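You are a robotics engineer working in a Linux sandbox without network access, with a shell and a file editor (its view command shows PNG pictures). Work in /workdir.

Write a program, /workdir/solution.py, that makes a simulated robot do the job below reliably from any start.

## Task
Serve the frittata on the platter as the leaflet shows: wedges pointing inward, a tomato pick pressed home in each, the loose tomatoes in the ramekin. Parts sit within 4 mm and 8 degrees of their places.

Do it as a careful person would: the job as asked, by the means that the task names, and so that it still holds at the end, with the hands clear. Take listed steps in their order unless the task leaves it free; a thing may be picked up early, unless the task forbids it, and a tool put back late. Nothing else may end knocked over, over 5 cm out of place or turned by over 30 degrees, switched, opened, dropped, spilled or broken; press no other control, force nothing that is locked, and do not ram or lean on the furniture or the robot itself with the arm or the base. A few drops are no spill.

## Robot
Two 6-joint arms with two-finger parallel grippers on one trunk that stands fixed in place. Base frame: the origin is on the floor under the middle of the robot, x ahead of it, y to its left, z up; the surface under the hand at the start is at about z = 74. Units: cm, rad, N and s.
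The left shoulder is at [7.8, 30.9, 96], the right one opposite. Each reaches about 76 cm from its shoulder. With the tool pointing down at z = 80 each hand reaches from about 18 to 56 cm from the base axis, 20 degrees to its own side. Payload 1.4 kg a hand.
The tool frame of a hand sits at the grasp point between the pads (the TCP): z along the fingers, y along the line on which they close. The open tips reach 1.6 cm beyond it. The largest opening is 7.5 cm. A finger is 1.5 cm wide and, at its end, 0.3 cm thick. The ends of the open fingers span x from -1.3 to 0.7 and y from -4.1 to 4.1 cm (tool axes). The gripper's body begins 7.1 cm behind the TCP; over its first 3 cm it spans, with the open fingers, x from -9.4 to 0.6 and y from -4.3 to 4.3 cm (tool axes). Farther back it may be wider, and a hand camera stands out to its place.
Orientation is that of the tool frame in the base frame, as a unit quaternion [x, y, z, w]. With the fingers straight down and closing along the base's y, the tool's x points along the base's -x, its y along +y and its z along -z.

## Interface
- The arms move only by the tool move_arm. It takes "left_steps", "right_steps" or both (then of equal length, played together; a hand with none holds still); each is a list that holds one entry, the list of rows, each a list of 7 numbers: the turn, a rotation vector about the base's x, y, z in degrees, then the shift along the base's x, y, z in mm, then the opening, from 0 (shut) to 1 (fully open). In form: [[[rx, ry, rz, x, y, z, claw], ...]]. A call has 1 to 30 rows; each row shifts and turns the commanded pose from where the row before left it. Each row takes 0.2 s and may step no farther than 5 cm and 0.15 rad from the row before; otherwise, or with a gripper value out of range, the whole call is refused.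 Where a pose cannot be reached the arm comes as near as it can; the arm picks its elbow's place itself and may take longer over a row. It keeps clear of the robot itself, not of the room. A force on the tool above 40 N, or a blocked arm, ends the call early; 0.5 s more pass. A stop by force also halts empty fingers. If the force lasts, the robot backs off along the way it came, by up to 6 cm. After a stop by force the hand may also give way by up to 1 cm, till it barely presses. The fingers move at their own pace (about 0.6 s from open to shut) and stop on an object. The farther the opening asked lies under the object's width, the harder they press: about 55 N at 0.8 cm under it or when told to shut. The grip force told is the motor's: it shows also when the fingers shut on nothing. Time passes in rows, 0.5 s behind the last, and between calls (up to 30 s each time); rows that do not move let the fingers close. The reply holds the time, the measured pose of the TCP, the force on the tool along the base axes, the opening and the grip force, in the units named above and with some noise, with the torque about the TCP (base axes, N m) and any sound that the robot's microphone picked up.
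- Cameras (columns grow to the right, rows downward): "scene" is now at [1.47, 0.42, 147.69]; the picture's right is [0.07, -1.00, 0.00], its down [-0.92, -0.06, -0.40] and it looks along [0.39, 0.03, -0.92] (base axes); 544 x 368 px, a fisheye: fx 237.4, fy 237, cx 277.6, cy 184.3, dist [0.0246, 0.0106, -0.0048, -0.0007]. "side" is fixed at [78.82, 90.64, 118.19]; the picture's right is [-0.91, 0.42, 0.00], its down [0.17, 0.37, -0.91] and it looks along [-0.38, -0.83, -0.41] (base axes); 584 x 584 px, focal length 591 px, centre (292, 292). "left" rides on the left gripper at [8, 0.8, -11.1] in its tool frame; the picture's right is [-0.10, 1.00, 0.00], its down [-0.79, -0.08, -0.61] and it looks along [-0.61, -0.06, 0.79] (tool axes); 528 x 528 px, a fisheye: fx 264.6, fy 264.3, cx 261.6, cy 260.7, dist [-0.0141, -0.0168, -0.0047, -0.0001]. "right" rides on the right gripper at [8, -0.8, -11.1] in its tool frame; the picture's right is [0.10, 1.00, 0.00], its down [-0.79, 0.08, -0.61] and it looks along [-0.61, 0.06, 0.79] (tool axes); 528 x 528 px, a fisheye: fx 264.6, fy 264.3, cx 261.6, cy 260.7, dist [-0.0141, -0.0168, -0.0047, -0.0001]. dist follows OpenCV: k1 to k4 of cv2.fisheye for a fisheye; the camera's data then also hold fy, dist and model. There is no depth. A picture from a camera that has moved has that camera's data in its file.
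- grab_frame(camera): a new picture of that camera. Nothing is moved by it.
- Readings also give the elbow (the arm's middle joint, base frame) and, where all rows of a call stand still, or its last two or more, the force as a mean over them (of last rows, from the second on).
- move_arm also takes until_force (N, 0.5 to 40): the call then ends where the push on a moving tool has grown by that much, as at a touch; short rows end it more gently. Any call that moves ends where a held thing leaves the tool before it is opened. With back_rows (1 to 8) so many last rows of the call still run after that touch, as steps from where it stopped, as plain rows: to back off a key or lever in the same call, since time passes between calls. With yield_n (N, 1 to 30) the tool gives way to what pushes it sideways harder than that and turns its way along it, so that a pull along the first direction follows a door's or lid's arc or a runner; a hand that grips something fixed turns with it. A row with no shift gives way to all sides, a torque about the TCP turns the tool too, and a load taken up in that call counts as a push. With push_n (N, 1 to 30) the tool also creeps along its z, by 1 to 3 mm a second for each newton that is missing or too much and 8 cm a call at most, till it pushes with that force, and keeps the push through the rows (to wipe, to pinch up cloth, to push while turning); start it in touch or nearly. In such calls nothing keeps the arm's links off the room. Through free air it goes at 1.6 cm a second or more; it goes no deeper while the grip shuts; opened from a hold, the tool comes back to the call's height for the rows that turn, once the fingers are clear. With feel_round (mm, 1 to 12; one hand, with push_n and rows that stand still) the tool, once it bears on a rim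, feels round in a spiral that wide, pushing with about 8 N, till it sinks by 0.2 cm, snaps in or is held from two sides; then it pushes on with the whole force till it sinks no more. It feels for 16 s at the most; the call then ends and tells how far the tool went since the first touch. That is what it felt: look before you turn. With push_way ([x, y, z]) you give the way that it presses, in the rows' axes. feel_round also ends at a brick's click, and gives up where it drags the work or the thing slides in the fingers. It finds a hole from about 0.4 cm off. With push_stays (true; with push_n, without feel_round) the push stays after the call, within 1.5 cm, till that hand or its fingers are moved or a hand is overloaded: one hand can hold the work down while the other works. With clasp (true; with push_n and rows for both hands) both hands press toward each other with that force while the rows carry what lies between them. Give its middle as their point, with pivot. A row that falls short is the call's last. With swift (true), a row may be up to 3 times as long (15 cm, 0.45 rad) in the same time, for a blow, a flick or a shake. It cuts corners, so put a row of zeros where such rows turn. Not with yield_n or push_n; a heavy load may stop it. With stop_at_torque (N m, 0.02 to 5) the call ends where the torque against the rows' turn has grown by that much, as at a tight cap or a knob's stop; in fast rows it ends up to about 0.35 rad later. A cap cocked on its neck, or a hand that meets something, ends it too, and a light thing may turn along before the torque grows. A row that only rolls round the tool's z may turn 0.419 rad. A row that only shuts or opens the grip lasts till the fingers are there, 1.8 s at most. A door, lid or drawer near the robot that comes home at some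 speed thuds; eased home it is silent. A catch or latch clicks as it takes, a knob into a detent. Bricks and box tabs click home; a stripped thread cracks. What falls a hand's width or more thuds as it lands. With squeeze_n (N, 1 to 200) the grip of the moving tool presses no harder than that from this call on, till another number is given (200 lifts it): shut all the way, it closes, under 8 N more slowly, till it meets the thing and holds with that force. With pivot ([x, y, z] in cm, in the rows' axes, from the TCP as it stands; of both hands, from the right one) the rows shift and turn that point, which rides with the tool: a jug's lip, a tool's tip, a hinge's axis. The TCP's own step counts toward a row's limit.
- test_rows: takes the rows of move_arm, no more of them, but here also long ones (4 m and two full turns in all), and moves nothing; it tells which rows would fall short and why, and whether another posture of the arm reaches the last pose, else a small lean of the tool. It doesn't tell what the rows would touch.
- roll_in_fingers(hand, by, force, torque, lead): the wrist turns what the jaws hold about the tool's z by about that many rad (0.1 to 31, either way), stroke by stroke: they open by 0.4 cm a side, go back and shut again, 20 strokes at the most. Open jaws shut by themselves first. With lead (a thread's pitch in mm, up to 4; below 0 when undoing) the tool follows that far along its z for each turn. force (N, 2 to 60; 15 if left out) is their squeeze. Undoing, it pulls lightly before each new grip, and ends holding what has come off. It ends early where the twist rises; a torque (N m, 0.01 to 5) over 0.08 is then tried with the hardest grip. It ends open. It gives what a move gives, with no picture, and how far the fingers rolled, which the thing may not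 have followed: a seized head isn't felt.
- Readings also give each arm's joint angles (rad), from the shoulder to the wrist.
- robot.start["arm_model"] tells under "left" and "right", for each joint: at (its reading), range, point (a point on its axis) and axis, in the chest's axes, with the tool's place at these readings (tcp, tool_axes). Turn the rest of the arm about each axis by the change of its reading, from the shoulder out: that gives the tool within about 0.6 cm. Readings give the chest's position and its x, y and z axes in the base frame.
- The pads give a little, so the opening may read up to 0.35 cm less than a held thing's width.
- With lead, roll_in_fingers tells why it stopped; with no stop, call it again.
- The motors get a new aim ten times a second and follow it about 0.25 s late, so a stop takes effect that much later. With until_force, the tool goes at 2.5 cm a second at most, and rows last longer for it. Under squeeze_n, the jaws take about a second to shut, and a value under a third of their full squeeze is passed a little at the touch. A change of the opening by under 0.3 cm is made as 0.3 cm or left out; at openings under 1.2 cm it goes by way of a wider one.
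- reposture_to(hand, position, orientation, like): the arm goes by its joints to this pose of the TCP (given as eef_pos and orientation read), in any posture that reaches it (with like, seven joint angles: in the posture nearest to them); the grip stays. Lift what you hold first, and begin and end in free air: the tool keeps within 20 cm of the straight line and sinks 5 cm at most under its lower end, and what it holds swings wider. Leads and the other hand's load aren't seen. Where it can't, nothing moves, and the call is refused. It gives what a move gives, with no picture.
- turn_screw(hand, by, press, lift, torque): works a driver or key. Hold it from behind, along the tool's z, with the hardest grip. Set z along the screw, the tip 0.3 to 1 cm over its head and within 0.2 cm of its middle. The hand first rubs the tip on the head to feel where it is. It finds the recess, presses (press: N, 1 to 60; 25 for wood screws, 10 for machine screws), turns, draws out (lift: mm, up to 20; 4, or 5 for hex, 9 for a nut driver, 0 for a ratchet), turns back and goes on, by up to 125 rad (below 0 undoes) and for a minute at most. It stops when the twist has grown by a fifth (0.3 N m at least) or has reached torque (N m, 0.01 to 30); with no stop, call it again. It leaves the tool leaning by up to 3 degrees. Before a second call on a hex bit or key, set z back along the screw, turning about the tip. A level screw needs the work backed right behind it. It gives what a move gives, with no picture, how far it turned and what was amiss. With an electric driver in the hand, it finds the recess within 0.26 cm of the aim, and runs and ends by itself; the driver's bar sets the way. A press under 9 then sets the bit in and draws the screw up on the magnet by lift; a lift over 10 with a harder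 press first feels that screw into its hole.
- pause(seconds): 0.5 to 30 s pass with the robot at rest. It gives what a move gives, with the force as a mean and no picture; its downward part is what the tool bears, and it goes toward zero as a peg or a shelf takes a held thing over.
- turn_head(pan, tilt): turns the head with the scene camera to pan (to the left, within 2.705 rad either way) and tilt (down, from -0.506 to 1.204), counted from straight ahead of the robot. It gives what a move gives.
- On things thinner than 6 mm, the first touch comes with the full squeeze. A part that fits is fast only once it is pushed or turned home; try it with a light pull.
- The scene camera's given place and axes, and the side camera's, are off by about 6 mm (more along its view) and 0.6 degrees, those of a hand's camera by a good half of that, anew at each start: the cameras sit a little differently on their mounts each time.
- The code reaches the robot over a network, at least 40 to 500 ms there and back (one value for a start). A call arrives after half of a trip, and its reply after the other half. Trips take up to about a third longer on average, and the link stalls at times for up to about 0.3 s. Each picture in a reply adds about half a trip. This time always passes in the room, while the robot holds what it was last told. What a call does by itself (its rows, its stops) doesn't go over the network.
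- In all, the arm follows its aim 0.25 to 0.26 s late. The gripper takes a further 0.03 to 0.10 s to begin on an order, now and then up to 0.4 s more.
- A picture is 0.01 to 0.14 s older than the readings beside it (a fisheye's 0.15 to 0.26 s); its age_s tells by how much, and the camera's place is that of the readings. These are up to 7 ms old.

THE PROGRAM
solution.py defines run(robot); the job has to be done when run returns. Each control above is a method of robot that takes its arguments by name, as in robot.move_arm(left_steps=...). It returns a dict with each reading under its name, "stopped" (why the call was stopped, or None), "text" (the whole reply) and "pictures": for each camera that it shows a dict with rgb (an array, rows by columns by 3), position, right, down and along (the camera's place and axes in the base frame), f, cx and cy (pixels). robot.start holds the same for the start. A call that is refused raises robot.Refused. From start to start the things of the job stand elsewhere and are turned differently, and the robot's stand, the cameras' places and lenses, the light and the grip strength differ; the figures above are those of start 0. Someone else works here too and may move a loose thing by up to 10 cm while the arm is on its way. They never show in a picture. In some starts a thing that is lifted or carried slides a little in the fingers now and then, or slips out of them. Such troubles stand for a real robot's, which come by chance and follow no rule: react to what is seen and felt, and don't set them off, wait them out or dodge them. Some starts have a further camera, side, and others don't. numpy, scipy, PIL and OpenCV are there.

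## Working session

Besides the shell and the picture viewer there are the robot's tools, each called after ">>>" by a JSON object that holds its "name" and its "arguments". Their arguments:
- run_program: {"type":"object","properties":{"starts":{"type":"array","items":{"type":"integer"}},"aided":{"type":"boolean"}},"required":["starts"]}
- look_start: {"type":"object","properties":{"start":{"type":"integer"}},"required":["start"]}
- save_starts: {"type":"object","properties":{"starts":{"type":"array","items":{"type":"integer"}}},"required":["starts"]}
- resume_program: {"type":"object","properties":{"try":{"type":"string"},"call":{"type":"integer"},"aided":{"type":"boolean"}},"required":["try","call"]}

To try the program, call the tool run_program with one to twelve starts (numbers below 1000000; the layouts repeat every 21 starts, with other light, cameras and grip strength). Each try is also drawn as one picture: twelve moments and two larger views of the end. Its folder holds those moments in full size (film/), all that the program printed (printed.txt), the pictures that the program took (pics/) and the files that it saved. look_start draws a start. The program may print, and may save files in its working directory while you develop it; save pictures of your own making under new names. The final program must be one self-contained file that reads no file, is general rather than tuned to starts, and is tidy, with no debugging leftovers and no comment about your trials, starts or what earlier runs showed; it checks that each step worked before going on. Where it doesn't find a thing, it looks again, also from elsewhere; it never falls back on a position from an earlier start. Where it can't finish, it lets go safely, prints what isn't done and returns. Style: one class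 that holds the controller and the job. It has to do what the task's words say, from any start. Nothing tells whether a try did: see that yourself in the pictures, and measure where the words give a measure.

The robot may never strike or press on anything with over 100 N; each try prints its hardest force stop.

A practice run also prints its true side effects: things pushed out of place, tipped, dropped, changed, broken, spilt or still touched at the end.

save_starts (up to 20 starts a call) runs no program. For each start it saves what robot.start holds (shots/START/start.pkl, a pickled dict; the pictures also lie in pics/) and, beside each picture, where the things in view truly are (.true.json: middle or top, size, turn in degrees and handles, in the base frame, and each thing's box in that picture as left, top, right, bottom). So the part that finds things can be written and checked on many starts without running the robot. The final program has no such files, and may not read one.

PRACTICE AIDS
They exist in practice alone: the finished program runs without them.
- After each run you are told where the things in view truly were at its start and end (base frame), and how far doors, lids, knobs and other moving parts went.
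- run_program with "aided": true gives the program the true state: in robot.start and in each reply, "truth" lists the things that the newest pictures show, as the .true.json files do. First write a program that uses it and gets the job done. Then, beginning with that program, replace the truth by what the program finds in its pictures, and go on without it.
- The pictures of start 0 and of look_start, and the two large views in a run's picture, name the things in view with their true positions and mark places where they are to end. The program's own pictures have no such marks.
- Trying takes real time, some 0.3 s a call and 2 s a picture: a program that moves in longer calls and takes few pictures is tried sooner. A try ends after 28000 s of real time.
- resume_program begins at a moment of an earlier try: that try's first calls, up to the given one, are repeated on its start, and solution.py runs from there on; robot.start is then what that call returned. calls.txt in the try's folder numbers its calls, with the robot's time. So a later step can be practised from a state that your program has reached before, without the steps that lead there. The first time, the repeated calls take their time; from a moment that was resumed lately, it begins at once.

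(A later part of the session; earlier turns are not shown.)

```bash
cd /workdir; cat src/c_room.py; sed -n 1,260p src/d_plan.py
```

```text
# ---------------------------------------------------------------- obstacles

TALL = 30.0
BODY_MIDDLE, BODY_HALF = np.array([0.0, 0.0, 80.0]), np.array([18.0, 46.5, 9.0])


def unknown_heights():
    """What is taken for granted before the survey: the room above the middle of the table is free."""
    return np.where((MAP[..., 0] > 72) | (MAP[..., 1] < -43.5), TALL, 8.0)


def strangeness(view, things):
    """For each pixel, from 0 to 1: how unlike wood its colour is, and the same with dark patches counted in."""
    yellow, red, light = np.moveaxis(view.colour - view.arm.table, -1, 0)
    coloured = np.max([-yellow / 0.14, -red / 0.07, (yellow - np.maximum(red, 0)) / 0.2, red / 0.35], 0)
    dark = cv2.morphologyEx(light, cv2.MORPH_BLACKHAT, np.ones((35, 35))) / 0.4
    known = np.zeros(light.shape, np.uint8)
    for part, frame in parts_of(things):
        cv2.fillPoly(known, [np.int32(project(view, apply(frame, outline(part, apply(inverse(frame), pos(view.eye)))[0])))], 1)
    return np.clip(2 * np.dstack([coloured, np.maximum(coloured, dark)]) - 1.3, 0, 1) * (1 - cv2.dilate(known, np.ones((5, 5))))[..., None]


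def map_heights(views, things):
    """The height of whatever else stands on the table: up to where many views see bare wood through it."""
    heights, left = np.zeros(MAP.shape[:2] + (2,)), np.ones(MAP.shape[:2], bool)
    for part, frame in parts_of(things):
        spots = (apply(frame, part.points) - MAP[0, 0])[:, 1::-1] / CELL
        left &= cv2.fillConvexPoly(np.zeros(left.shape), cv2.convexHull(np.int32(spots.round())), 1) == 0
    left = np.dstack([ndimage.binary_erosion(left, iterations=2, border_value=1)] * 2)
    blockers = parts_of(thing for thing in things if thing.kind in ("ramekin", "wedge"))
    images = [strangeness(view, things) for view in views]
    for level in np.r_[0.8:8:0.8, 9:TALL:2]:
        cells = left[..., 1].copy()
        points, covered, total, weights = MAP[cells] + level * UP, 0, 0, 1e-4
        for view, image in zip(views, images):
            pixels, seen = in_sight(view, points, blockers)
            weight = (seen / norm(points - pos(view.eye)))[:, None]
            total, weights = total + weight * sample(image, pixels), weights + weight
            covered += in_sight(view, points)[1][:, None]
        left[cells] &= np.where(covered > 1, total > 0.6 * weights, unknown_heights()[cells][:, None] > level)
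        left = ndimage.binary_opening(left, np.ones((2, 2, 1)))
        heights[left] = level + (0.8 if level < 8 else 2)
    # The robot's own body shows behind the map's near edge. What is merely dark and flat is a shadow.
    heights[:10] = heights[10]
    return np.where(heights[..., 1] > 3.5, heights[..., 1], heights[..., 0])


def distance_field(heights):
    """The distance to the nearest obstacle, up to 7 cm, in layers above the table."""
    flat = np.array([cv2.distanceTransform((heights <= z).astype(np.uint8), cv2.DIST_L2, 5) for z in np.arange(0, TALL, CELL)])
    flat = np.clip((flat - 1) * CELL, -CELL, 7)
    field = flat.copy()
    for i in range(1, int(7 / CELL)):
        field[i:] = np.minimum(field[i:], np.hypot(flat[:-i], (i - 0.5) * CELL))
    return np.moveaxis(field, 0, -1)


def room_around(scene, points, radii=0.0):
    """The distance from points or spheres to the mapped obstacles, the robot's body, the things and the table.

    The table's top is known best of all, so it counts as a little farther off than it is.
    """
    flat = points.reshape(-1, 3)
    room = ndimage.map_coordinates(scene.field, ((flat - MAP[0, 0]) / CELL).T, order=1, mode="nearest")
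    room = np.minimum(room, (np.abs(flat - BODY_MIDDLE) - BODY_HALF).max(1) - 1.5)
    low = np.flatnonzero(flat[:, 2] < TABLE + 13)
    for thing in scene.things:
        span = max(norm(part.middle) + part.size for part in thing.parts) + 4
        near = low[norm(flat[low] - pos(thing.pose)) < span]
        room[near] = np.minimum(room[near], distance_to(thing, flat[near]))
    return np.minimum(room.reshape(points.shape[:-1]) - radii, np.maximum(2 * (points[..., 2] - radii - TABLE) + 0.1, -1))


def clearance(scene, arm, q, gap, load=None):
    """For each posture, the least room around the hand, the links and the points of a load, given in the tool's frame.

    The other arm counts as parked.
    """
    tools, (links, radii) = tool_pose(arm, q), link_spheres(arm, q)
    points, radii = [hand_points(tools, gap), links], np.r_[HAND[:, 3], radii]
    if load is not None:
        points, radii = points + [apply(tools, load)], np.r_[radii, np.zeros(len(load))]
    return np.minimum(room_around(scene, np.concatenate(points, -2), radii).min(-1), apart(arm_spheres(arm, q), arm.rival) - 6.5)


def apart(spheres, other_spheres):
    (mine, my_radii), (theirs, their_radii) = spheres, other_spheres
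    return (norm(mine[..., :, None, :] - theirs[..., None, :, :]) - my_radii[:, None] - their_radii).min((-1, -2))


# ---------------------------------------------------------------- planning

HOVER = 4.5
TILTS = deg(np.r_[-45:30:7.5, 30:48:4, 49:60:2])
FLIPS = np.array([0, np.pi])
RIM_GAP = 2.0
CORNERS = 3.85
FLARE = deg(15)


def strain(arm, q):
    """What speaks against postures for coming near a joint's stop or the end of the reach; infinite beyond it.

    A plan that is made with an empty hand keeps some room for how the grasp turns out.
    """
    room = joint_room(arm, q) + 0.05 * bool(arm.load)
    return np.where(room < 0, np.inf, 12 * np.maximum(0.25 - room, 0) ** 2 + 5 * np.maximum(0.8 - q[..., 2], 0) ** 2)


def crowding(room):
    return np.where(room < 0.05, np.inf, 6 * np.maximum(0.8 - room, 0) ** 2)


def raised(arm, tool, height):
    """The pose from which the hand comes down to this one. A wedge comes tip first, past the ramekin's flaring rim."""
    if not arm.load:
        return backed(tool, height)
    return shifted(tool, height * (UP + 0.3 * (arm.load.kind == "wedge") * rot(tool) @ arm.held[:3, 0]))


def entry_strain(arm, tools):
    above = strain(arm, joint_angles(arm, backed(tools, HOVER)))
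    return strain(arm, joint_angles(arm, tools)) + 0.3 * (np.minimum(above, 10) if arm.load else above)


def entry_room(scene, arm, tools, gaps):
    """The least room around the hand on its way down to these poses; the fingertips alone rule out most of them."""
    gaps = gaps + np.zeros(len(tools))
    room = room_around(scene, hand_points(tools, gaps, HAND[HAND[:, 2] > 0])).min(-1)
    for height in 0, 1, 2.5:
        k = room > -0.1
        room[k] = np.minimum(room[k], clearance(scene, arm, joint_angles(arm, backed(tools[k], height)), gaps[k]) + 0.15 * height)
    return room


def without(scene, *things):
    return Record(things=but(scene.things, *things), field=scene.field, lane=scene.lane)


def cheapest(costs, surcharge):
    """The index and the total of the best choice, where the surcharge is too slow to be reckoned for all."""
    order = np.argsort(costs)[:np.isfinite(costs).sum()]
    best, least = None, np.inf
    for first in range(0, len(order), 200):
        chunk = order[first:first + 200]
        if costs[chunk[0]] >= least - 0.05:
            break
        totals = costs[chunk] + surcharge(chunk)
        if totals.min() < least:
            best, least = chunk[totals.argmin()], totals.min()
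    return best, least


def on_its_side(thing):
    return thing.kind == "wedge" and abs(thing.pose[2, 2]) < 0.6


def tip_angle(held):
    """How far a held pick's tip points from the fingers' way toward the camera."""
    return np.arctan2(-held[..., 0, 2], -held[..., 2, 2])


def pinches_slice(held):
    """Whether fingers that close on a pick's tomato would meet the slice under it first."""
    x, y, z = np.moveaxis(apply(held, ring(1.33, -1.28, 24)), -1, 0)
    front, back = (np.interp(-z, -FINGER[:, 0], FINGER[:, i]) for i in (1, 2))
    return ((np.abs(y) > 1.1) & (z < 1.7) & (x < front + 0.1) & (x > back - 0.1)).any(-1)


def grasps(thing):
    """Poses of the tool that take hold of a thing, its width there, the openings to come with, and what speaks against each."""
    at, banks, shallow = pos(thing.pose), deg(np.arange(-32, 33, 8)), 0
    if thing.kind == "ramekin":
        around, spare, flip, skew, bank, tilt = grid(deg(np.arange(0, 360, 15)), [2.2], FLIPS, deg([-30, -15, 0, 15, 30]), 2 * banks[2:-2], TILTS)
        seats = pose(about(2, around) @ about(0, -FLARE), at + 3.8 * polar(around + np.pi / 2) + 2.2 * UP)
        widths, costs = 0.4, (skew / 0.3) ** 2 + (bank / 0.25) ** 2
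    elif on_its_side(thing):
        spare, flip, skew, bank, tilt = grid([1.9], FLIPS, deg([-12, 0, 12]), banks[1:-1], TILTS)
        seats = pose(about(2, heading(thing.pose[:3, 2]) + np.pi / 2), apply(thing.pose, [2.1, 0.7 * np.sign(thing.pose[2, 1]), 0]))
        widths, costs = 2.5, (skew / 0.25) ** 2 + (bank / 0.22) ** 2
    elif thing.kind == "wedge":
        # A wedge is safest between its two corners. Its tapered sides may slide out; there the fingers bear with
        # that edge of theirs which is nearest to the wide end.
        along, rise, spare, flip, skew, bank, tilt = grid([0.6, 1.4, 2.3, CORNERS], [0, 0.4], [1.4, 2.3], FLIPS, deg([-10, 0, 10]), banks[1:-1], TILTS)
        edges = apply(placed(tool_rotation(flip, 0 * bank, tilt), PAD, (rise - 0.1)[:, None] * UP), FINGER_EDGES)
        high, low = (np.where(edges[..., 2] < level, edges[..., 0], -9).max(1) for level in (1.1, 0.1))
        bearing = np.where(along < CORNERS, high, np.mean(edges[..., 0], 1, where=edges[..., 2] < 1.1))
        seats = thing.pose @ pose(np.eye(3), np.c_[along - bearing, 0 * along, rise - 0.1])
        widths = 2.85 + 0.56 * along
        costs = (skew / 0.2) ** 2 + (bank / 0.22) ** 2 + rise + (along < CORNERS) * (2 + (along - 1.4) ** 2 + 2 * (high - low) ** 2)
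    elif thing.kind == "tomato":
        rise, shallow, spare, flip, skew, bank, tilt = grid([0, 0.2, 0.35], [0, 1], [0.8, 1.6], FLIPS, deg(np.arange(-90, 90, 10)), banks, TILTS)
        seats, widths, costs = pose(np.eye(3), at + rise[:, None] * UP), 2.3, (bank / 0.4) ** 2 + (rise / 0.25) ** 2
    else:
        # A pick is taken by its tomato or else by its slice. On the thin stick the fingers would land with their full squeeze.
        spot, rise, spare, flip, skew, bank, tilt = grid(range(4), [0, 0.25], [0.9, 1.7], FLIPS, deg(np.arange(-40, 41, 10)), banks, TILTS)
        along, shallow, widths, costs = np.array([[0, 0, 2.3, 0], [0.3, 0, 2.3, 0.3], [0.2, 1, 2.3, 4], [-0.6, 0, 2.62, 2]])[spot].T
        skew *= 1 + thing.pose[2, 2] ** 2
        seats = pose(about(2, heading(thing.pose[:3, 2])), at + np.outer(along, thing.pose[:3, 2]) + rise[:, None] * UP)
        costs = costs + (bank / 0.4) ** 2
    tools = seats @ placed(tool_rotation(flip + skew, bank, tilt), PAD + np.outer(shallow, FINGERTIP - PAD), np.zeros(3))
    if thing.kind == "pick":
        lift = np.maximum(TABLE + 0.03 - hand_points(tools, widths + spare, HAND[HAND[:, 2] > 1.5])[..., 2].min(1), 0)
        tools, rise = shifted(tools, np.outer(lift, UP)), rise + lift
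        held = inverse(tools) @ thing.pose
        costs += (held[:, 1, 2] / 0.25) ** 2 + np.where(rise < 0.55, (rise / 0.25) ** 2, np.inf) + 2 * (along >= 0) * pinches_slice(held)
    return Record(tools=tools, widths=widths + 0 * spare, gaps=widths + spare, costs=costs + 3 * shallow + 0.5 * (tilt - 0.25) ** 2)


def has_shifted(thing, before):
    """Whether a thing lies so differently that a grasp does not fit any more; a pick's lean does not matter."""
    tilt = 5 * (thing.kind != "pick")
    return norm(twist_to(before, thing.pose) * [tilt, tilt, 5, 1, 1, 1]) > 1.2


def plan_grasp(scene, arm, thing, places=None, limit=np.inf):
    """The best grasp from which the thing can go to one of the places; with none given, a pick is to be pivoted."""
    options = grasps(thing)
    costs = options.costs + entry_strain(arm, options.tools)
    able = costs < limit
    tools, gaps, costs = options.tools[able], options.gaps[able], costs[able]
    holds, ends = inverse(thing.pose) @ tools, tools.copy()
    if places:
        onward = np.full(len(tools), np.inf)
        for frame, cost in zip(places.frames, places.costs):
            totals = cost + strain(arm, joint_angles(arm, frame @ holds))
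            ends[totals < onward], onward = frame @ holds[totals < onward], np.minimum(onward, totals)
        costs = costs + onward
    elif thing.kind == "pick":
        held = inverse(holds)
        costs[(tip_angle(held) < deg(40)) | (tip_angle(held) > MOST_TIP_ANGLE - deg(8)) | (np.abs(held[:, 1, 2]) > 0.3) | (norm(pos(held) - PAD) > 0.45)] = np.inf

    def surcharge(k):
        extra = crowding(entry_room(scene, arm, tools[k], gaps[k]))
        if places and places.firm:
            free = np.isfinite(extra)
            extra[free] += crowding(entry_room(without(scene, thing), arm, ends[k[free]], gaps[k[free]]) + 0.1)
        return extra

    best, cost = cheapest(np.where(costs < limit, costs, np.inf), surcharge)
    return None if cost >= limit else Record(arm=arm, thing=thing, tool=tools[best], gap=gaps[best], width=options.widths[able][best], cost=cost)


def choice(frames, costs=0.0, firm=True):
    """Places to which a thing may go; if they are not firm, there are more of their kind."""
    return Record(frames=frames, costs=costs + np.zeros(len(frames)), firm=firm)


def plan_release(scene, arm, places):
    """The best of the places for what the hand holds, and how wide to open there."""
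    place, spare = grid(np.arange(len(places.frames)), [1.8, 1.2, 0.7])
    tools = places.frames[place] @ inverse(arm.held)
    costs = places.costs[place] + entry_strain(arm, tools) + 0.5 * (1.8 - spare) ** 2
    costs += 0.7 * np.abs(joint_angles(arm, shifted(tools, HOVER * UP)) - arm.reading).max(1)
    best, cost = cheapest(costs, lambda k: crowding(entry_room(scene, arm, tools[k], arm.gap + spare[k]) + 0.1))
    return None if best is None else Record(frame=places.frames[place[best]], gap=arm.gap + spare[best], cost=cost)


def on_platter(platter, angle, radius, height):
    return platter.pose @ pose(about(2, angle), radius * polar(angle) + height * UP)


def slots(platter):
    return on_platter(platter, (np.arange(6) + 0.5) * SECTOR, WEDGE_PLACE, FLOOR + 1.3)


def nearest_slot(platter, wedge):
    return min(slots(platter), key=lambda slot: norm(pos(slot) - pos(wedge.pose)))


def ramekin_places(platter):
    return choice(on_platter(platter, deg(np.arange(0.0, 360, 10)), 0, FLOOR))


def tomato_places(arm, platter, ramekin, tomatoes):
    """Places in the ramekin beside the tomatoes there: the leaflet's square, from the far side, and as low as can be."""
    angle, drop = grid(deg(np.arange(0, 360, 15)), [0.1, 0.5, 0.9, 1.3, 1.8])
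    spots = pos(ramekin.pose) + 1.75 * polar(angle + heading(platter.pose[:3, 0])) + (1.58 + drop[:, None]) * UP
    costs = 0.6 * drop ** 2 + 2 * np.sin(2 * angle) ** 2 - 0.15 * (norm(spots[:, :2] - arm.base[:2]) - norm(pos(ramekin.pose)[:2] - arm.base[:2]))
    for tomato in tomatoes:
        away = spots - pos(tomato.pose)
        costs += np.where(norm(away) < 2.4, np.inf, 4 * np.maximum(2.5 - norm(away[:, :2]), 0) ** 2)
    spot, yaw, bank, tilt = grid(np.flatnonzero(np.isfinite(costs)), deg(np.arange(-60, 61, 20)), deg([-15, 0, 15]), deg(np.arange(10, 46, 7)))
    rotations = tool_rotation(heading(pos(ramekin.pose) - arm.base) + yaw, bank, tilt)
    return choice(pose(rotations @ rot(arm.held), spots[spot]), costs[spot] + bank ** 2)


def levelled(thing):
    """The rotation nearest to the thing's in which it lies at rest."""
    axis = thing.pose[:3, 2]
    if thing.kind == "pick":
        return turn_between(axis, polar(heading(axis)) - 0.08 * UP) @ rot(thing.pose)
    if on_its_side(thing):
        faces = SHAPES["wedge"][0].planes[:, :3] @ rot(thing.pose).T
        return turn_between(faces[faces[:, 2].argmin()], -UP) @ rot(thing.pose)
    return turn_between(axis, UP * np.sign(axis[2])) @ rot(thing.pose)


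def topples(thing):
    """Whether a thing that is let go in this pose falls over."""
    return thing.kind in ("wedge", "pick") and norm(twist_to(thing.pose, pose(levelled(thing), pos(thing.pose)))) > deg(16)


def ways_to_lie(thing):
    """The rotations in which a thing may be laid down, and what speaks against each.

    A wedge on its side is best leant so far that it falls flat, once the face with its hole is known.
    """
    level = levelled(thing)
    if on_its_side(thing) and thing.hole_seen:
        leant = turn(np.outer(deg([62, 54]), np.cross(level[:, 2], UP))) @ level
        return np.array([*leant, level, rot(thing.pose)]), np.array([0, 1, 8, 14])
    return np.array([level, rot(thing.pose)]), np.array([0, 8])


def spare_places(scene, arm, user, thing, count=3):
    """Free places on the table where an arm can lay a thing so that it is handy for the arm that is to use it."""
    x, y = grid(np.arange(25, 68, 2.0), np.arange(-50, 53, 2.0))
    spots, scene, size = np.c_[x, y, TABLE + 0 * x], without(scene, thing), norm(corners(thing)).max()
    low, high = (room_around(scene, spots[:, None] + np.vstack([ring(0, z, 1), ring(size / 2, z, 8), ring(size, z, 16)])).min(1) for z in (0.6, 2.5))
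    costs = np.where(low < 0.9, 400, 0.5 * (5.1 - high) ** 2) + 0.02 * norm(spots - pos(thing.pose)) + 2 * (x < 26)
    for base, weight in (arm.base, 0.3), (user.base, 1.5):
        costs += weight * (np.maximum(np.abs(norm(spots[:, :2] - base[:2]) - 38) - 4, 0) / 4) ** 2
    costs += np.interp(norm(spots[:, None] - scene.lane).min(1) - RIM - size, [1.6, 2, 3.5, 5.5], [200, 4, 1, 0])
    best = np.argsort(costs)[:min(4 * count, max((costs < 400).sum(), 1)):4]
    ways, drawbacks = ways_to_lie(thing)
    spot, yaw, way = grid(best, deg(np.arange(0, 360, 15)), range(len(ways)))
    rotations = about(2, yaw) @ ways[way]
    frames = pose(rotations, spots[spot] + (0.03 - (rotations[:, 2] @ corners(thing).T).min(1))[:, None] * UP)
    # A wedge that lies crosswise can be taken from either end; a pick is best taken from beyond its tip.
    outward = heading(spots[spot] - user.base)
    off = {"wedge": wrap(heading(rotations[:, :, 0]) + np.pi / 2 - outward, np.pi),
           "pick": wrap(heading(rotations[:, :, 2]) - outward)}.get(thing.kind, 0)
    return choice(frames, costs[spot] - costs[best[0]] + 2 * off ** 2 + drawbacks[way], firm=False)


# How a long thing is swung: its long axis, the spot on it that is pushed, the point that it swings about,
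# how far beside the spot the fingertips come down, and at which heights from it.
SHOVES = {"wedge": (0, -2.6, 2.7, 2.6, (0, 0.6)), "pick": (2, -3.1, 5.6, 0.85, (-0.4,))}


def plan_shove(scene, arm, thing):
    """A push with the shut fingertips that swings the tip of a wedge or a pick round to where it can be taken."""
    axis, spot, hinge, beside, rises = SHOVES[thing.kind]
    level = placed(about(2, heading(thing.pose[:3, axis])), [spot, 0, 0], pos(thing.pose) + spot * thing.pose[:3, axis])
    yaw, bank, tilt = grid(heading(pos(thing.pose) - arm.base) + deg(np.arange(-90, 91, 15)), deg([-30, -15, 0, 15, 30]), TILTS)
    plans = []
    for side, sweep, rise in itertools.product((1, -1), (1.5, 3), rises):
```

```bash
cd /workdir; sed -n 261,450p src/d_plan.py; cat src/e_motion.py
```

```text
        start, end = apply(level, [[spot, beside * side, rise], [spot, -sweep * side, rise]])
        swing = placed(about(2, side * np.arctan((sweep + 1) / (hinge - spot))), [hinge, 0, 0], [hinge, 0, 0])
        after = level @ swing @ inverse(level) @ thing.pose
        starts, ends = (placed(tool_rotation(yaw, bank, tilt), FINGERTIP, point) for point in (start, end))
        off = wrap(heading(after[:3, axis]) - heading(pos(after) - arm.base), np.pi)
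        costs = entry_strain(arm, starts) + entry_strain(arm, ends) + bank ** 2 + 0.5 * tilt ** 2 + 2 * off ** 2
        costs += 0.3 * (norm(pos(after) - arm.base) - norm(pos(thing.pose) - arm.base))
        costs += 3 * max(1.5 - room_around(without(scene, thing), apply(after, corners(thing)).clip([0, -99, TABLE + 2])).min(), 0)
        best, cost = cheapest(costs, lambda k: crowding(entry_room(scene, arm, starts[k], 0.0))
                              + crowding(entry_room(without(scene, thing), arm, ends[k], 0.0)))
        if best is not None:
            plans.append(Record(thing=thing, start=starts[best], end=ends[best], after=after, cost=cost))
    return min(plans, key=lambda plan: plan.cost, default=None)


def workplace(scene, arms, platter):
    """A place for the platter at which both arms reach all over it."""
    spots = np.stack(grid(np.arange(41.5, 50, 0.5), platter.pose[1, 3] + np.arange(-3, 3.1, 0.5), [TABLE]), -1)
    fixed = without(scene, platter, *(thing for thing in scene.things if thing.kind not in FIXTURES))
    room = room_around(fixed, spots[:, None] + ring(RIM, 1, 48)).min(1)
    costs = 8 * np.maximum(2 - room, 0) ** 2 + 0.02 * sum(norm(spots - arm.base) ** 2 for arm in arms)
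    return spots[costs.argmin()]


def plan_slide(scene, arm, platter, way):
    """The best pinch on the rim with which a hand can draw the platter along a way, or else push it."""
    behind, off, flip, lean, tilt = grid(FLIPS, deg(np.arange(-12, 13, 3)), FLIPS, deg([0, 10, 20, 30]), deg(np.arange(-40, 41, 10)))
    around = heading(way) + behind + off
    seats = pose(about(2, around - np.pi / 2) @ about(0, -lean), pos(platter.pose) + 14.12 * polar(around) + 1.03 * UP)
    tools = seats @ placed(tool_rotation(flip, 0 * flip, tilt), FINGERTIP, np.zeros(3))
    costs = entry_strain(arm, tools) + entry_strain(arm, shifted(tools, way)) + 3 * (lean - 0.45) ** 2 + tilt ** 2 + 20 * off ** 2 + behind
    around_it = without(scene, platter, *(thing for thing in scene.things if rides(platter, thing)))
    best, cost = cheapest(costs, lambda k: crowding(0.15 + np.minimum(entry_room(scene, arm, tools[k], RIM_GAP),
                                                                      entry_room(around_it, arm, shifted(tools[k], way), RIM_GAP))))
    return None if best is None else Record(arm=arm, tool=tools[best], cost=cost)


PEG = np.array([0.1, 0.0, 0.7])
PEG_RADIUS = 3.1
# A pick is turned in the fingers until its tip leans by this much from their way. Beyond the most, the helping hand has no room.
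TIP_ANGLE, MOST_TIP_ANGLE = deg(41), deg(132)


def peg_poses(tool, held, rotation, angles, backs=0.0):
    """Poses of the helping hand whose shut fingertips lie across the stick of a held pick at these angles, or so far short of it."""
    angles, backs = np.broadcast_arrays(np.atleast_1d(angles), backs)
    offsets = PEG_RADIUS * np.stack([np.sin(angles), np.full(len(angles), -held[1, 2]), np.cos(angles)], -1)
    return placed(rotation, PEG + np.outer(backs, UP), apply(tool, pos(held) + offsets))


def plan_pivot(scene, arm, helper):
    """Where the two hands meet to turn a pick: the holding hand's pose and the helping hand's rotation."""
    spots = np.stack(grid(np.arange(34, 45, 2), np.arange(-16, 1, 2), TABLE + np.arange(10, 20)), -1)
    yaw = heading(spots - helper.base)
    tools = placed(tool_rotation(yaw + np.pi / 2, 0 * yaw, deg(10) + 0 * yaw), PAD, spots)
    rotations = about(2, yaw) @ about(1, deg(-65)) @ about(2, -np.pi / 2) @ DOWNWARD
    pegs = joint_angles(helper, np.array([peg_poses(tool, arm.held, rotation, deg([150, 90, 30])) for tool, rotation in zip(tools, rotations)]))
    q = joint_angles(arm, tools)
    costs = strain(arm, q) + strain(helper, pegs).max(1) + 0.15 * spots[:, 2] + 0.004 * norm(spots[:, :2] - [41, -6]) ** 2
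    swept = PAD + np.vstack([ring(4, 0, 12)[:, [0, 2, 1]]])
    best, _ = cheapest(costs, lambda k: crowding(np.minimum(clearance(scene, arm, q[k], arm.gap, swept),
                                                            clearance(scene, helper, pegs[k], 0.0).min(1)) - 1.5))
    if best is None:
        raise RuntimeError("no room to turn the pick")
    return tools[best], rotations[best]


def pick_places(wedge, held):
    """Poses of a held pick that stands pressed home in a wedge."""
    upright = turn_between(held[:3, 2], UP) @ rot(held)
    return choice(pose(about(2, deg(np.arange(0, 360, 6))) @ upright, apply(wedge.pose, PICK_SEAT)))


def off_midline(thing, held):
    """How far the middle of a held thing, where the pads touch it, lies to one side of the tool's axis."""
    axis = {"wedge": held[:3, 0], "pick": held[:3, 2]}.get(thing.kind, np.zeros(3))
    return held[1, 3] + axis[1] * (axis @ (PAD - pos(held)))


def centred(arm, thing, held):
    """The pose of a thing in the hand, kept near the middle between the fingers, where good pictures have shown that to be."""
    aside = off_midline(thing, held) - np.median(arm.midlines)
    return held if thing.kind == "ramekin" else shifted(held, [0, np.clip(aside, -0.08, 0.08) - aside, 0])


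def squared(ramekin, tool):
    """The pose into which the pads turn a ramekin, so that its wall lies flat between them."""
    pad, closing = apply(tool, PAD), tool[:3, 1]
    normal = rot(ramekin.pose) @ (polar(heading(apply(inverse(ramekin.pose), pad))) - np.tan(FLARE) * UP)
    return placed(turn_between(normal, closing * np.sign(closing @ normal)), pad, pad) @ ramekin.pose


def load_points(arm):
    """The corners of what the hand holds, in the tool's frame."""
    if arm.load:
        return apply(arm.held, np.vstack([part.points[::1 + len(part.points) // 20] for part in arm.load.parts]))
    return None


def detours(arm, start, goal):
    """Lists of postures that end at the goal: the direct way first, then higher ones and ones nearer to the robot."""
    def lifted(q, up, back):
        return joint_angles(arm, shifted(tool_pose(arm, q), up * UP - back * polar(q[0])))

    yield [goal]
    for up, back in ((3, 0), (6, 0), (6, 6), (12, 4), (16, 14)):
        yield [lifted((start + goal) / 2, up, back), goal]
        yield [lifted(start, up, back), lifted(goal, up, back), goal]
        yield [lifted(start, up, back), lifted((start + goal) / 2, up + 3, back + 8), lifted(goal, up, back), goal]


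def postures(start, stations):
    return np.vstack([np.linspace(a, b, int(3 + np.abs(b - a).max() / 0.03)) for a, b in zip([start, *stations], stations)])


def plan_way(scene, arm, start, goal, gap):
    """Postures that lead to the goal clear of everything: the first of the usual ways that does, or the best one bent at random."""
    load, random, ends = load_points(arm), np.random.default_rng(), np.array([start, goal])
    at_ends, room = clearance(scene, arm, ends, gap, load) - 0.15, min(-0.15, joint_room(arm, ends).min() - 0.02)

    def lack(stations, wanted=2.0, slope=0.3):
        """By how much each posture falls short of the wanted clearance, which is less near a crowded end."""
        path = postures(start, stations)
        needed = (at_ends + slope * norm(pos(tool_pose(arm, path))[:, None] - pos(tool_pose(arm, ends)))).min(1).clip(None, wanted)
        return np.maximum(needed - clearance(scene, arm, path, gap, load), 0) + 10 * np.maximum(room - joint_room(arm, path), 0)

    ways = []
    for stations in detours(arm, start, goal):
        ways.append((norm(lack(stations)), stations))
        if ways[-1][0] == 0:
            return stations
    least, best = min((way for way in ways if len(way[1]) == 4), key=lambda way: way[0])
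    for _ in range(400):
        bend = random.normal(0, random.choice([0.05, 0.15]), (4, 6)) * random.integers(0, 2, (4, 1)) * [[1], [1], [1], [0]]
        least, best = min((least, best), (norm(lack(best + bend)), best + bend), key=lambda way: way[0])
        if least < 0.2:
            break
    if lack(best, 0.8, 0.05).max() > 0.1:
        raise RuntimeError("no free way for the %s arm" % arm.name)
    return best


def viewpoint(scene, arm, point, earlier=(), wanted=UP, distances=(6, 10)):
    """A posture from which the hand's camera looks at a point, from another side than the earlier views did."""
    yaw, bank, tilt, aside, ahead = grid(heading(point - arm.base) + deg(np.arange(-100, 101, 20)), deg([-30, -15, 0, 15, 30]),
                                         deg(np.arange(-30, 46, 15)), [2.5, 7], distances)
    tools = placed(tool_rotation(yaw, bank, tilt), np.c_[aside, 0 * aside, ahead], point)
    q, sights = joint_angles(arm, tools), unit(pos(tools @ arm.seat) - point)
    costs = 4 * (1 - sights @ wanted) + 0.3 * np.abs(q - arm.reading).max(1) + 0.05 * ahead + strain(arm, q)
    costs[pos(tools)[:, 2] - point[2] < 0.6 * distances[0]] = np.inf
    for view in earlier:
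        costs += 3 * np.exp(-(norm(sights - unit(pos(view.eye) - point)) / 0.45) ** 2)
    best, _ = cheapest(costs, lambda k: crowding(clearance(scene, arm, q[k], FULL_GAP, load_points(arm)) - 1.2))
    if best is None:
        raise RuntimeError("no place to look from")
    return q[best]


def in_place(things, platter, thing):
    """Whether a thing is where the leaflet shows it; a wedge is set anew for less than would undo that."""
    served = [other for other in things if other.home]
    if thing.kind == "tomato":
        spots = [apply(inverse(other.pose), pos(thing.pose)) for other in served if other.kind == "ramekin"]
        return any(norm(spot[:2]) < 2.8 and spot[2] < 2.6 for spot in spots)
    if thing.kind == "pick":
        return False
    # The ramekin is centred by its ring as soon as it stands on the floor, and a bare wedge is trued up when it is pierced.
    places, tolerance = ramekin_places(platter).frames, 0.45
    if thing.kind == "wedge":
        places, tolerance = slots(platter), (0.2 if pierced(thing) else 0.26) + 0.015 * thing.tries + 0.06 * thing.home
    errors = np.array([twist_to(place, thing.pose) for place in places])
    return bool(((norm(errors[:, 3:5]) < tolerance) & (np.abs(errors[:, 5]) < 0.4) & (norm(errors[:, :3]) < deg(6))).any())


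def rides(platter, thing):
    return thing is not platter and norm(apply(inverse(platter.pose) @ thing.pose, corners(thing))[:, :2]).max() < RIM


def rim_gap(thing, places):
    """How near the platter's rim comes to a thing if the platter is at these places."""
    return norm((apply(thing.pose, corners(thing))[:, None] - places)[..., :2]).min() - RIM


def in_the_way(thing, lane):
    return rim_gap(thing, lane[-1]) < 1.2 or rim_gap(thing, lane) < min(rim_gap(thing, lane[0]) - 1, 0.5)


# ---------------------------------------------------------------- the controller and the job

HOME = {"left": pose(DOWNWARD, [28, 37, 97]), "right": pose(DOWNWARD, [28, -33, 97])}
# Postures of the survey: the TCP's place, then yaw, bank and tilt in degrees.
SURVEY = {
    "right": [(33, -33, 100, 15, -10, 35), (40, -9, 90, 15, 40, 45), (44, 2, 89, -25, -5, 40), (33, -22, 88, -40, 0, 0),
              (57, -27, 89, 0, -10, 30), (59, -31, 89, 5, -5, 20), (55, -11, 88, 75, 10, 40), (33, 1, 89, 70, -10, 15),
              (48, -33, 91, 70, -10, -25), (48, -22, 87, 110, 0, -20), (33, -34, 88, 50, -10, -15)],
    "left": [(37, 46, 92, 10, 5, 10), (42, 8, 88, 0, -15, 45), (42, 9, 89, 65, 0, -20), (38, 18, 87, 40, 0, -25),
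             (57, 20, 90, -20, -35, 30), (54, 40, 98, 0, -5, 25), (49, 42, 93, -25, -20, 30), (30, 46, 92, 0, -30, 35),
             (41, 22, 89, -75, 40, 45), (54, 40, 90, -80, 15, -25), (48, -1, 95, -90, 20, 10)],
}
ORDER = ("ramekin", "tomato", "wedge", "pick")
PATIENCE = 14
MOST_STEPS = 120
GENTLY, SNUGLY, FIRMLY, NO_LIMIT = 3, 14, 21, 200
# An order to close farther than this counts as one to shut, with the full squeeze.
LEAST_GAP = 0.17


def survey_postures(arm, shift):
    """The postures of the survey, shifted by a vector; one that is out of reach is drawn nearer."""
    for row in SURVEY[arm.name]:
        places = row[:3] + shift - np.outer(range(8), polar(heading(row[:3] - arm.base)))
        q = joint_angles(arm, pose(tool_rotation(*deg(row[3:])), places))
        yield q[np.argmax(joint_room(arm, q) > 0)]


class FrittataServer:
    """Drives both arms and does the job. A step that goes wrong raises RuntimeError and is tried anew."""

    def __init__(self, robot):
        self.robot, self.reply = robot, robot.start
        self.left, self.right = self.arms = [read_arm(robot.start, hand) for hand in HANDS]
        for arm in self.arms:
            arm.command = read_angles(arm, self.read_pose(arm))
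            arm.seat = inverse(self.read_pose(arm)) @ camera_pose(robot.start["pictures"][arm.name])
            arm.rival = arm_spheres(self.other(arm), joint_angles(self.other(arm), HOME[self.other(arm).name]))
            arm.midlines = [0.0]
            arm.way, arm.claw, arm.load, arm.held, arm.grip = np.zeros(6), 1.0, None, None, 0.0
            arm.lag, arm.lag_doubt = np.r_[LAG_MEAN.ravel(), np.zeros(6)], np.diag(np.r_[LAG_SPREAD ** 2, np.diag(OFFSET_DOUBT)])
        self.take(robot.start)
        self.scene = Record(things=[], field=distance_field(unknown_heights()), lane=None)
        self.platter, self.lost = None, []
        self.troubled, self.checked, self.failures, self.searches = False, False, Counter(), Counter()

    # ------------------------------------------------------------ readings and commands

    def read_pose(self, arm):
        return pose(Rotation.from_quat(self.reply[arm.name + "_orientation"]).as_matrix(), self.reply[arm.name + "_eef_pos"])

    def take(self, reply):
        self.reply = reply
        for arm in self.arms:
            arm.reading = read_angles(arm, self.read_pose(arm))
            arm.gap, arm.squeeze = reply[arm.name + "_finger_gap"], reply[arm.name + "_gripper_force"]

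    def other(self, arm):
        return self.right if arm is self.left else self.left

    def send(self, arms, commands, **options):
        """Plays a list of commanded joint angles for each arm; tells whether all of it ran."""
        paths = [np.clip([arm.command, *path], np.maximum(arm.low, [-9, -9, 0.05, -9, -9, -9]) + 0.005,
                         arm.high - 0.005) for arm, path in zip(arms, commands)]
        coarse, times = [tool_pose(arm, path) for arm, path in zip(arms, paths)], [0]
        for i in range(len(paths[0]) - 1):
            twists = np.array([twist_to(poses[i], poses[i + 1]) for poses in coarse])
            count = int(max(norm(twists[:, :3]).max() / 0.125, norm(twists[:, 3:]).max() / 4)) + 1
            times += list(i + np.arange(1, count + 1) / count)
        paths = [np.stack([np.interp(times, np.arange(len(path)), joint) for joint in path.T], -1) for path in paths]
        for first in range(0, len(times) - 1, 30):
            rows = {}
            for arm, path in zip(arms, paths):
                poses = tool_pose(arm, np.vstack([arm.command, path[first + 1:first + 31]]))
                rows[arm.name + "_steps"] = [[np.r_[np.degrees(step[:3]), 10 * step[3:], arm.claw].tolist()
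                                              for step in map(twist_to, poses, poses[1:])]]
            self.take(self.robot.move_arm(**rows, **options))
            short = re.search(r"out of reach.*?row (\d+)", self.reply["text"])
            for arm, path in zip(arms, paths):
                arm.command = path[first:first + 31][int(short[1]) if short else -1]
                arm.lag_doubt[24:, 24:] += 25 * OFFSET_DOUBT * bool(short)
            if self.reply["stopped"]:
                self.take_stop()
            if self.reply["stopped"] or short:
                return False
        return True

    def take_stop(self):
        """After a stop the robot counts its rows from where the hands are."""
        for arm in self.arms:
            arm.command, arm.lag[24:] = arm.reading, 0
            arm.lag_doubt[24:], arm.lag_doubt[:, 24:] = 0, 0
            arm.lag_doubt[24:, 24:] = OFFSET_DOUBT
            if arm.load and "(%s hand): the held thing left" % arm.name in self.reply["stopped"]:
                self.lose_load(arm)

    def follow(self, arms, paths, touching=False, **options):
        """Leads the arms through true joint angles, with commands that allow for their flaws and their friction.

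        At the end the joints are eased, or else the next jolt would make them slip on.
        """
        commands, ways = [], []
        for arm, path in zip(arms, paths):
            at, way, steps = true_angles(arm), np.zeros(6), []
            for goal in path:
                moving = (np.abs(goal - at) > 0.002) | (way * (goal - at) > 0)
                way, at = np.where(moving, np.sign(goal - at), way), np.where(moving, goal, at)
                reading, flank = at, np.where(way, way, arm.way)
                for _ in range(2):
                    reading = reading + at - true_angles(arm, reading, flank)
                steps.append(command_for(arm, reading, np.where(way, way, REST_DRIVE * flank)))
            commands.append(steps + steps[-1:] * 3 + [command_for(arm, reading, REST_DRIVE * flank)])
            ways.append(way)
        arrived = self.send(arms, commands, **options)
        for arm, way, steps in zip(arms, ways, commands):
            arm.way = np.where(way, way, arm.way)
            if arrived and not touching and way.any():
                self.learn_lag(arm, steps[-2], way)
        if not arrived:
            raise RuntimeError(self.reply["stopped"] or "a pose was out of reach")

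    @staticmethod
    def learn_lag(arm, command, way):
        """A Kalman step on how far the joints that moved trail their command."""
        terms = lag_terms(arm, arm.reading, way)[way != 0]
        surprise = (command - arm.reading)[way != 0] * 1e3 - terms @ arm.lag
        arm.lag_doubt[24:, 24:] += np.diag([0.02] * 3 + [0.3] * 3)
        spread = terms @ arm.lag_doubt @ terms.T + 6 * np.eye(len(terms))
        if surprise @ np.linalg.solve(spread, surprise) > 60:
            # The hand may have met something; if large steps keep ending so, the commanded pose is not what it was taken for.
            arm.lag_doubt[24:, 24:] += 4 * OFFSET_DOUBT * way.all()
            return
        gain = arm.lag_doubt @ terms.T @ np.linalg.inv(spread)
        arm.lag += gain @ surprise
        arm.lag_doubt -= gain @ terms @ arm.lag_doubt

    def fingers(self, arm, gap, squeeze=NO_LIMIT):
        arm.claw = min(gap / FULL_GAP, 1.0)
        for _ in range(1 if gap else 2):
            self.send([arm], [[arm.command]], squeeze_n=squeeze)

    def close_on(self, arm, width):
        """Closes the fingers by position until they press lightly; tells whether they did so near this width.

        A mere limit on the squeeze can be passed at the touch, by enough to dent food.
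        """
        margin, aim = 0.2 + 0.2 * width, width - 0.03
        while True:
            # The fingers go by whole millimetres, and by three more if that leaves them short of the order.
            self.fingers(arm, max(arm.gap - round(arm.gap - aim, 1) + 0.02, LEAST_GAP))
            aim = min(aim, arm.gap) - max(0.04 * width, 0.09)
            if arm.squeeze > 1.1 or aim < width - margin:
                return arm.squeeze > 1.1 and abs(arm.gap - width) < margin
            # Their least step would squash a tomato, so they take a new run for the next millimetre.
            self.fingers(arm, arm.gap + 0.5)

    def relax(self, arms):
        """Takes the push out of arms that were sent farther than they got."""
        self.send(arms, [[command_for(arm, arm.reading, REST_DRIVE * arm.way)] * 2 for arm in arms])

    # ------------------------------------------------------------ moves

    def swing(self, arm, *stations):
        """Goes through postures by the joints. What a picture told of the hand's own place holds only nearby."""
        if np.abs(stations[-1] - arm.reading).max() > 0.4:
            arm.slack = np.zeros(6)
        path, pace = [true_angles(arm)], 0.06 if arm.load else 0.09
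        for station in stations:
            start = path[-1]
            path += [start + t * (station - start) for t in eased(int(4 + np.abs(station - start).max() / pace))]
        self.follow([arm], [path[1:]])

    def line(self, arm, goal, pace=1.2, **options):
        """Leads the tool straight to a pose."""
        start = true_pose(arm)
        twist = twist_to(start, goal)
        count = int(max(6, 2 + norm(twist[3:]) / pace, 2 + norm(twist[:3]) / 0.06))
        self.follow([arm], [joint_angles(arm, np.array([nudged(start, t * twist) for t in eased(count)]))], **options)

    def settle(self, arm, goal, tolerance=0.12, point=PAD, tries=4, **options):
        """Brings a point of the tool to where it is in this pose, with less heed to its height."""
        for _ in range(tries):
            q = true_angles(arm)
            lack = norm((apply(goal, point) - apply(tool_pose(arm, q), point)) * [1, 1, 0.5])
            step = trim(arm, q, goal, point)
            if lack < tolerance or not step.any():
                return
            if lack > 0.6:
                self.line(arm, goal, **options)
            else:
                self.follow([arm], [q + np.outer(eased(6), step)], **options)

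    def descend(self, arm, goal, height=1.6):
        self.settle(arm, backed(goal, height), 0.2, tries=2)
        self.settle(arm, goal)

    def rise(self, arm):
        self.line(arm, raised(arm, true_pose(arm), HOVER), touching=True)

    def hover(self, arm, goal):
        self.travel(arm, joint_angles(arm, raised(arm, goal, HOVER)))

    def travel(self, arm, goal, meeting=False):
        """Goes to a posture by a way that keeps clear of everything; the other arm makes way."""
        start, other = true_angles(arm), self.other(arm)
        stations = plan_way(self.scene, arm, start, goal, arm.gap if arm.load else arm.claw * FULL_GAP)
        between = apart(arm_spheres(arm, postures(start, stations)), arm_spheres(other, true_angles(other)))
        if not meeting and (between.min() < min(7, between[0] - 0.5) or between[-1] < 10):
            self.park(other)
        self.swing(arm, *stations)

    def park(self, arm):
        if norm(pos(true_pose(arm)) - pos(HOME[arm.name])) > 3:
            self.travel(arm, joint_angles(arm, HOME[arm.name]), meeting=True)
```

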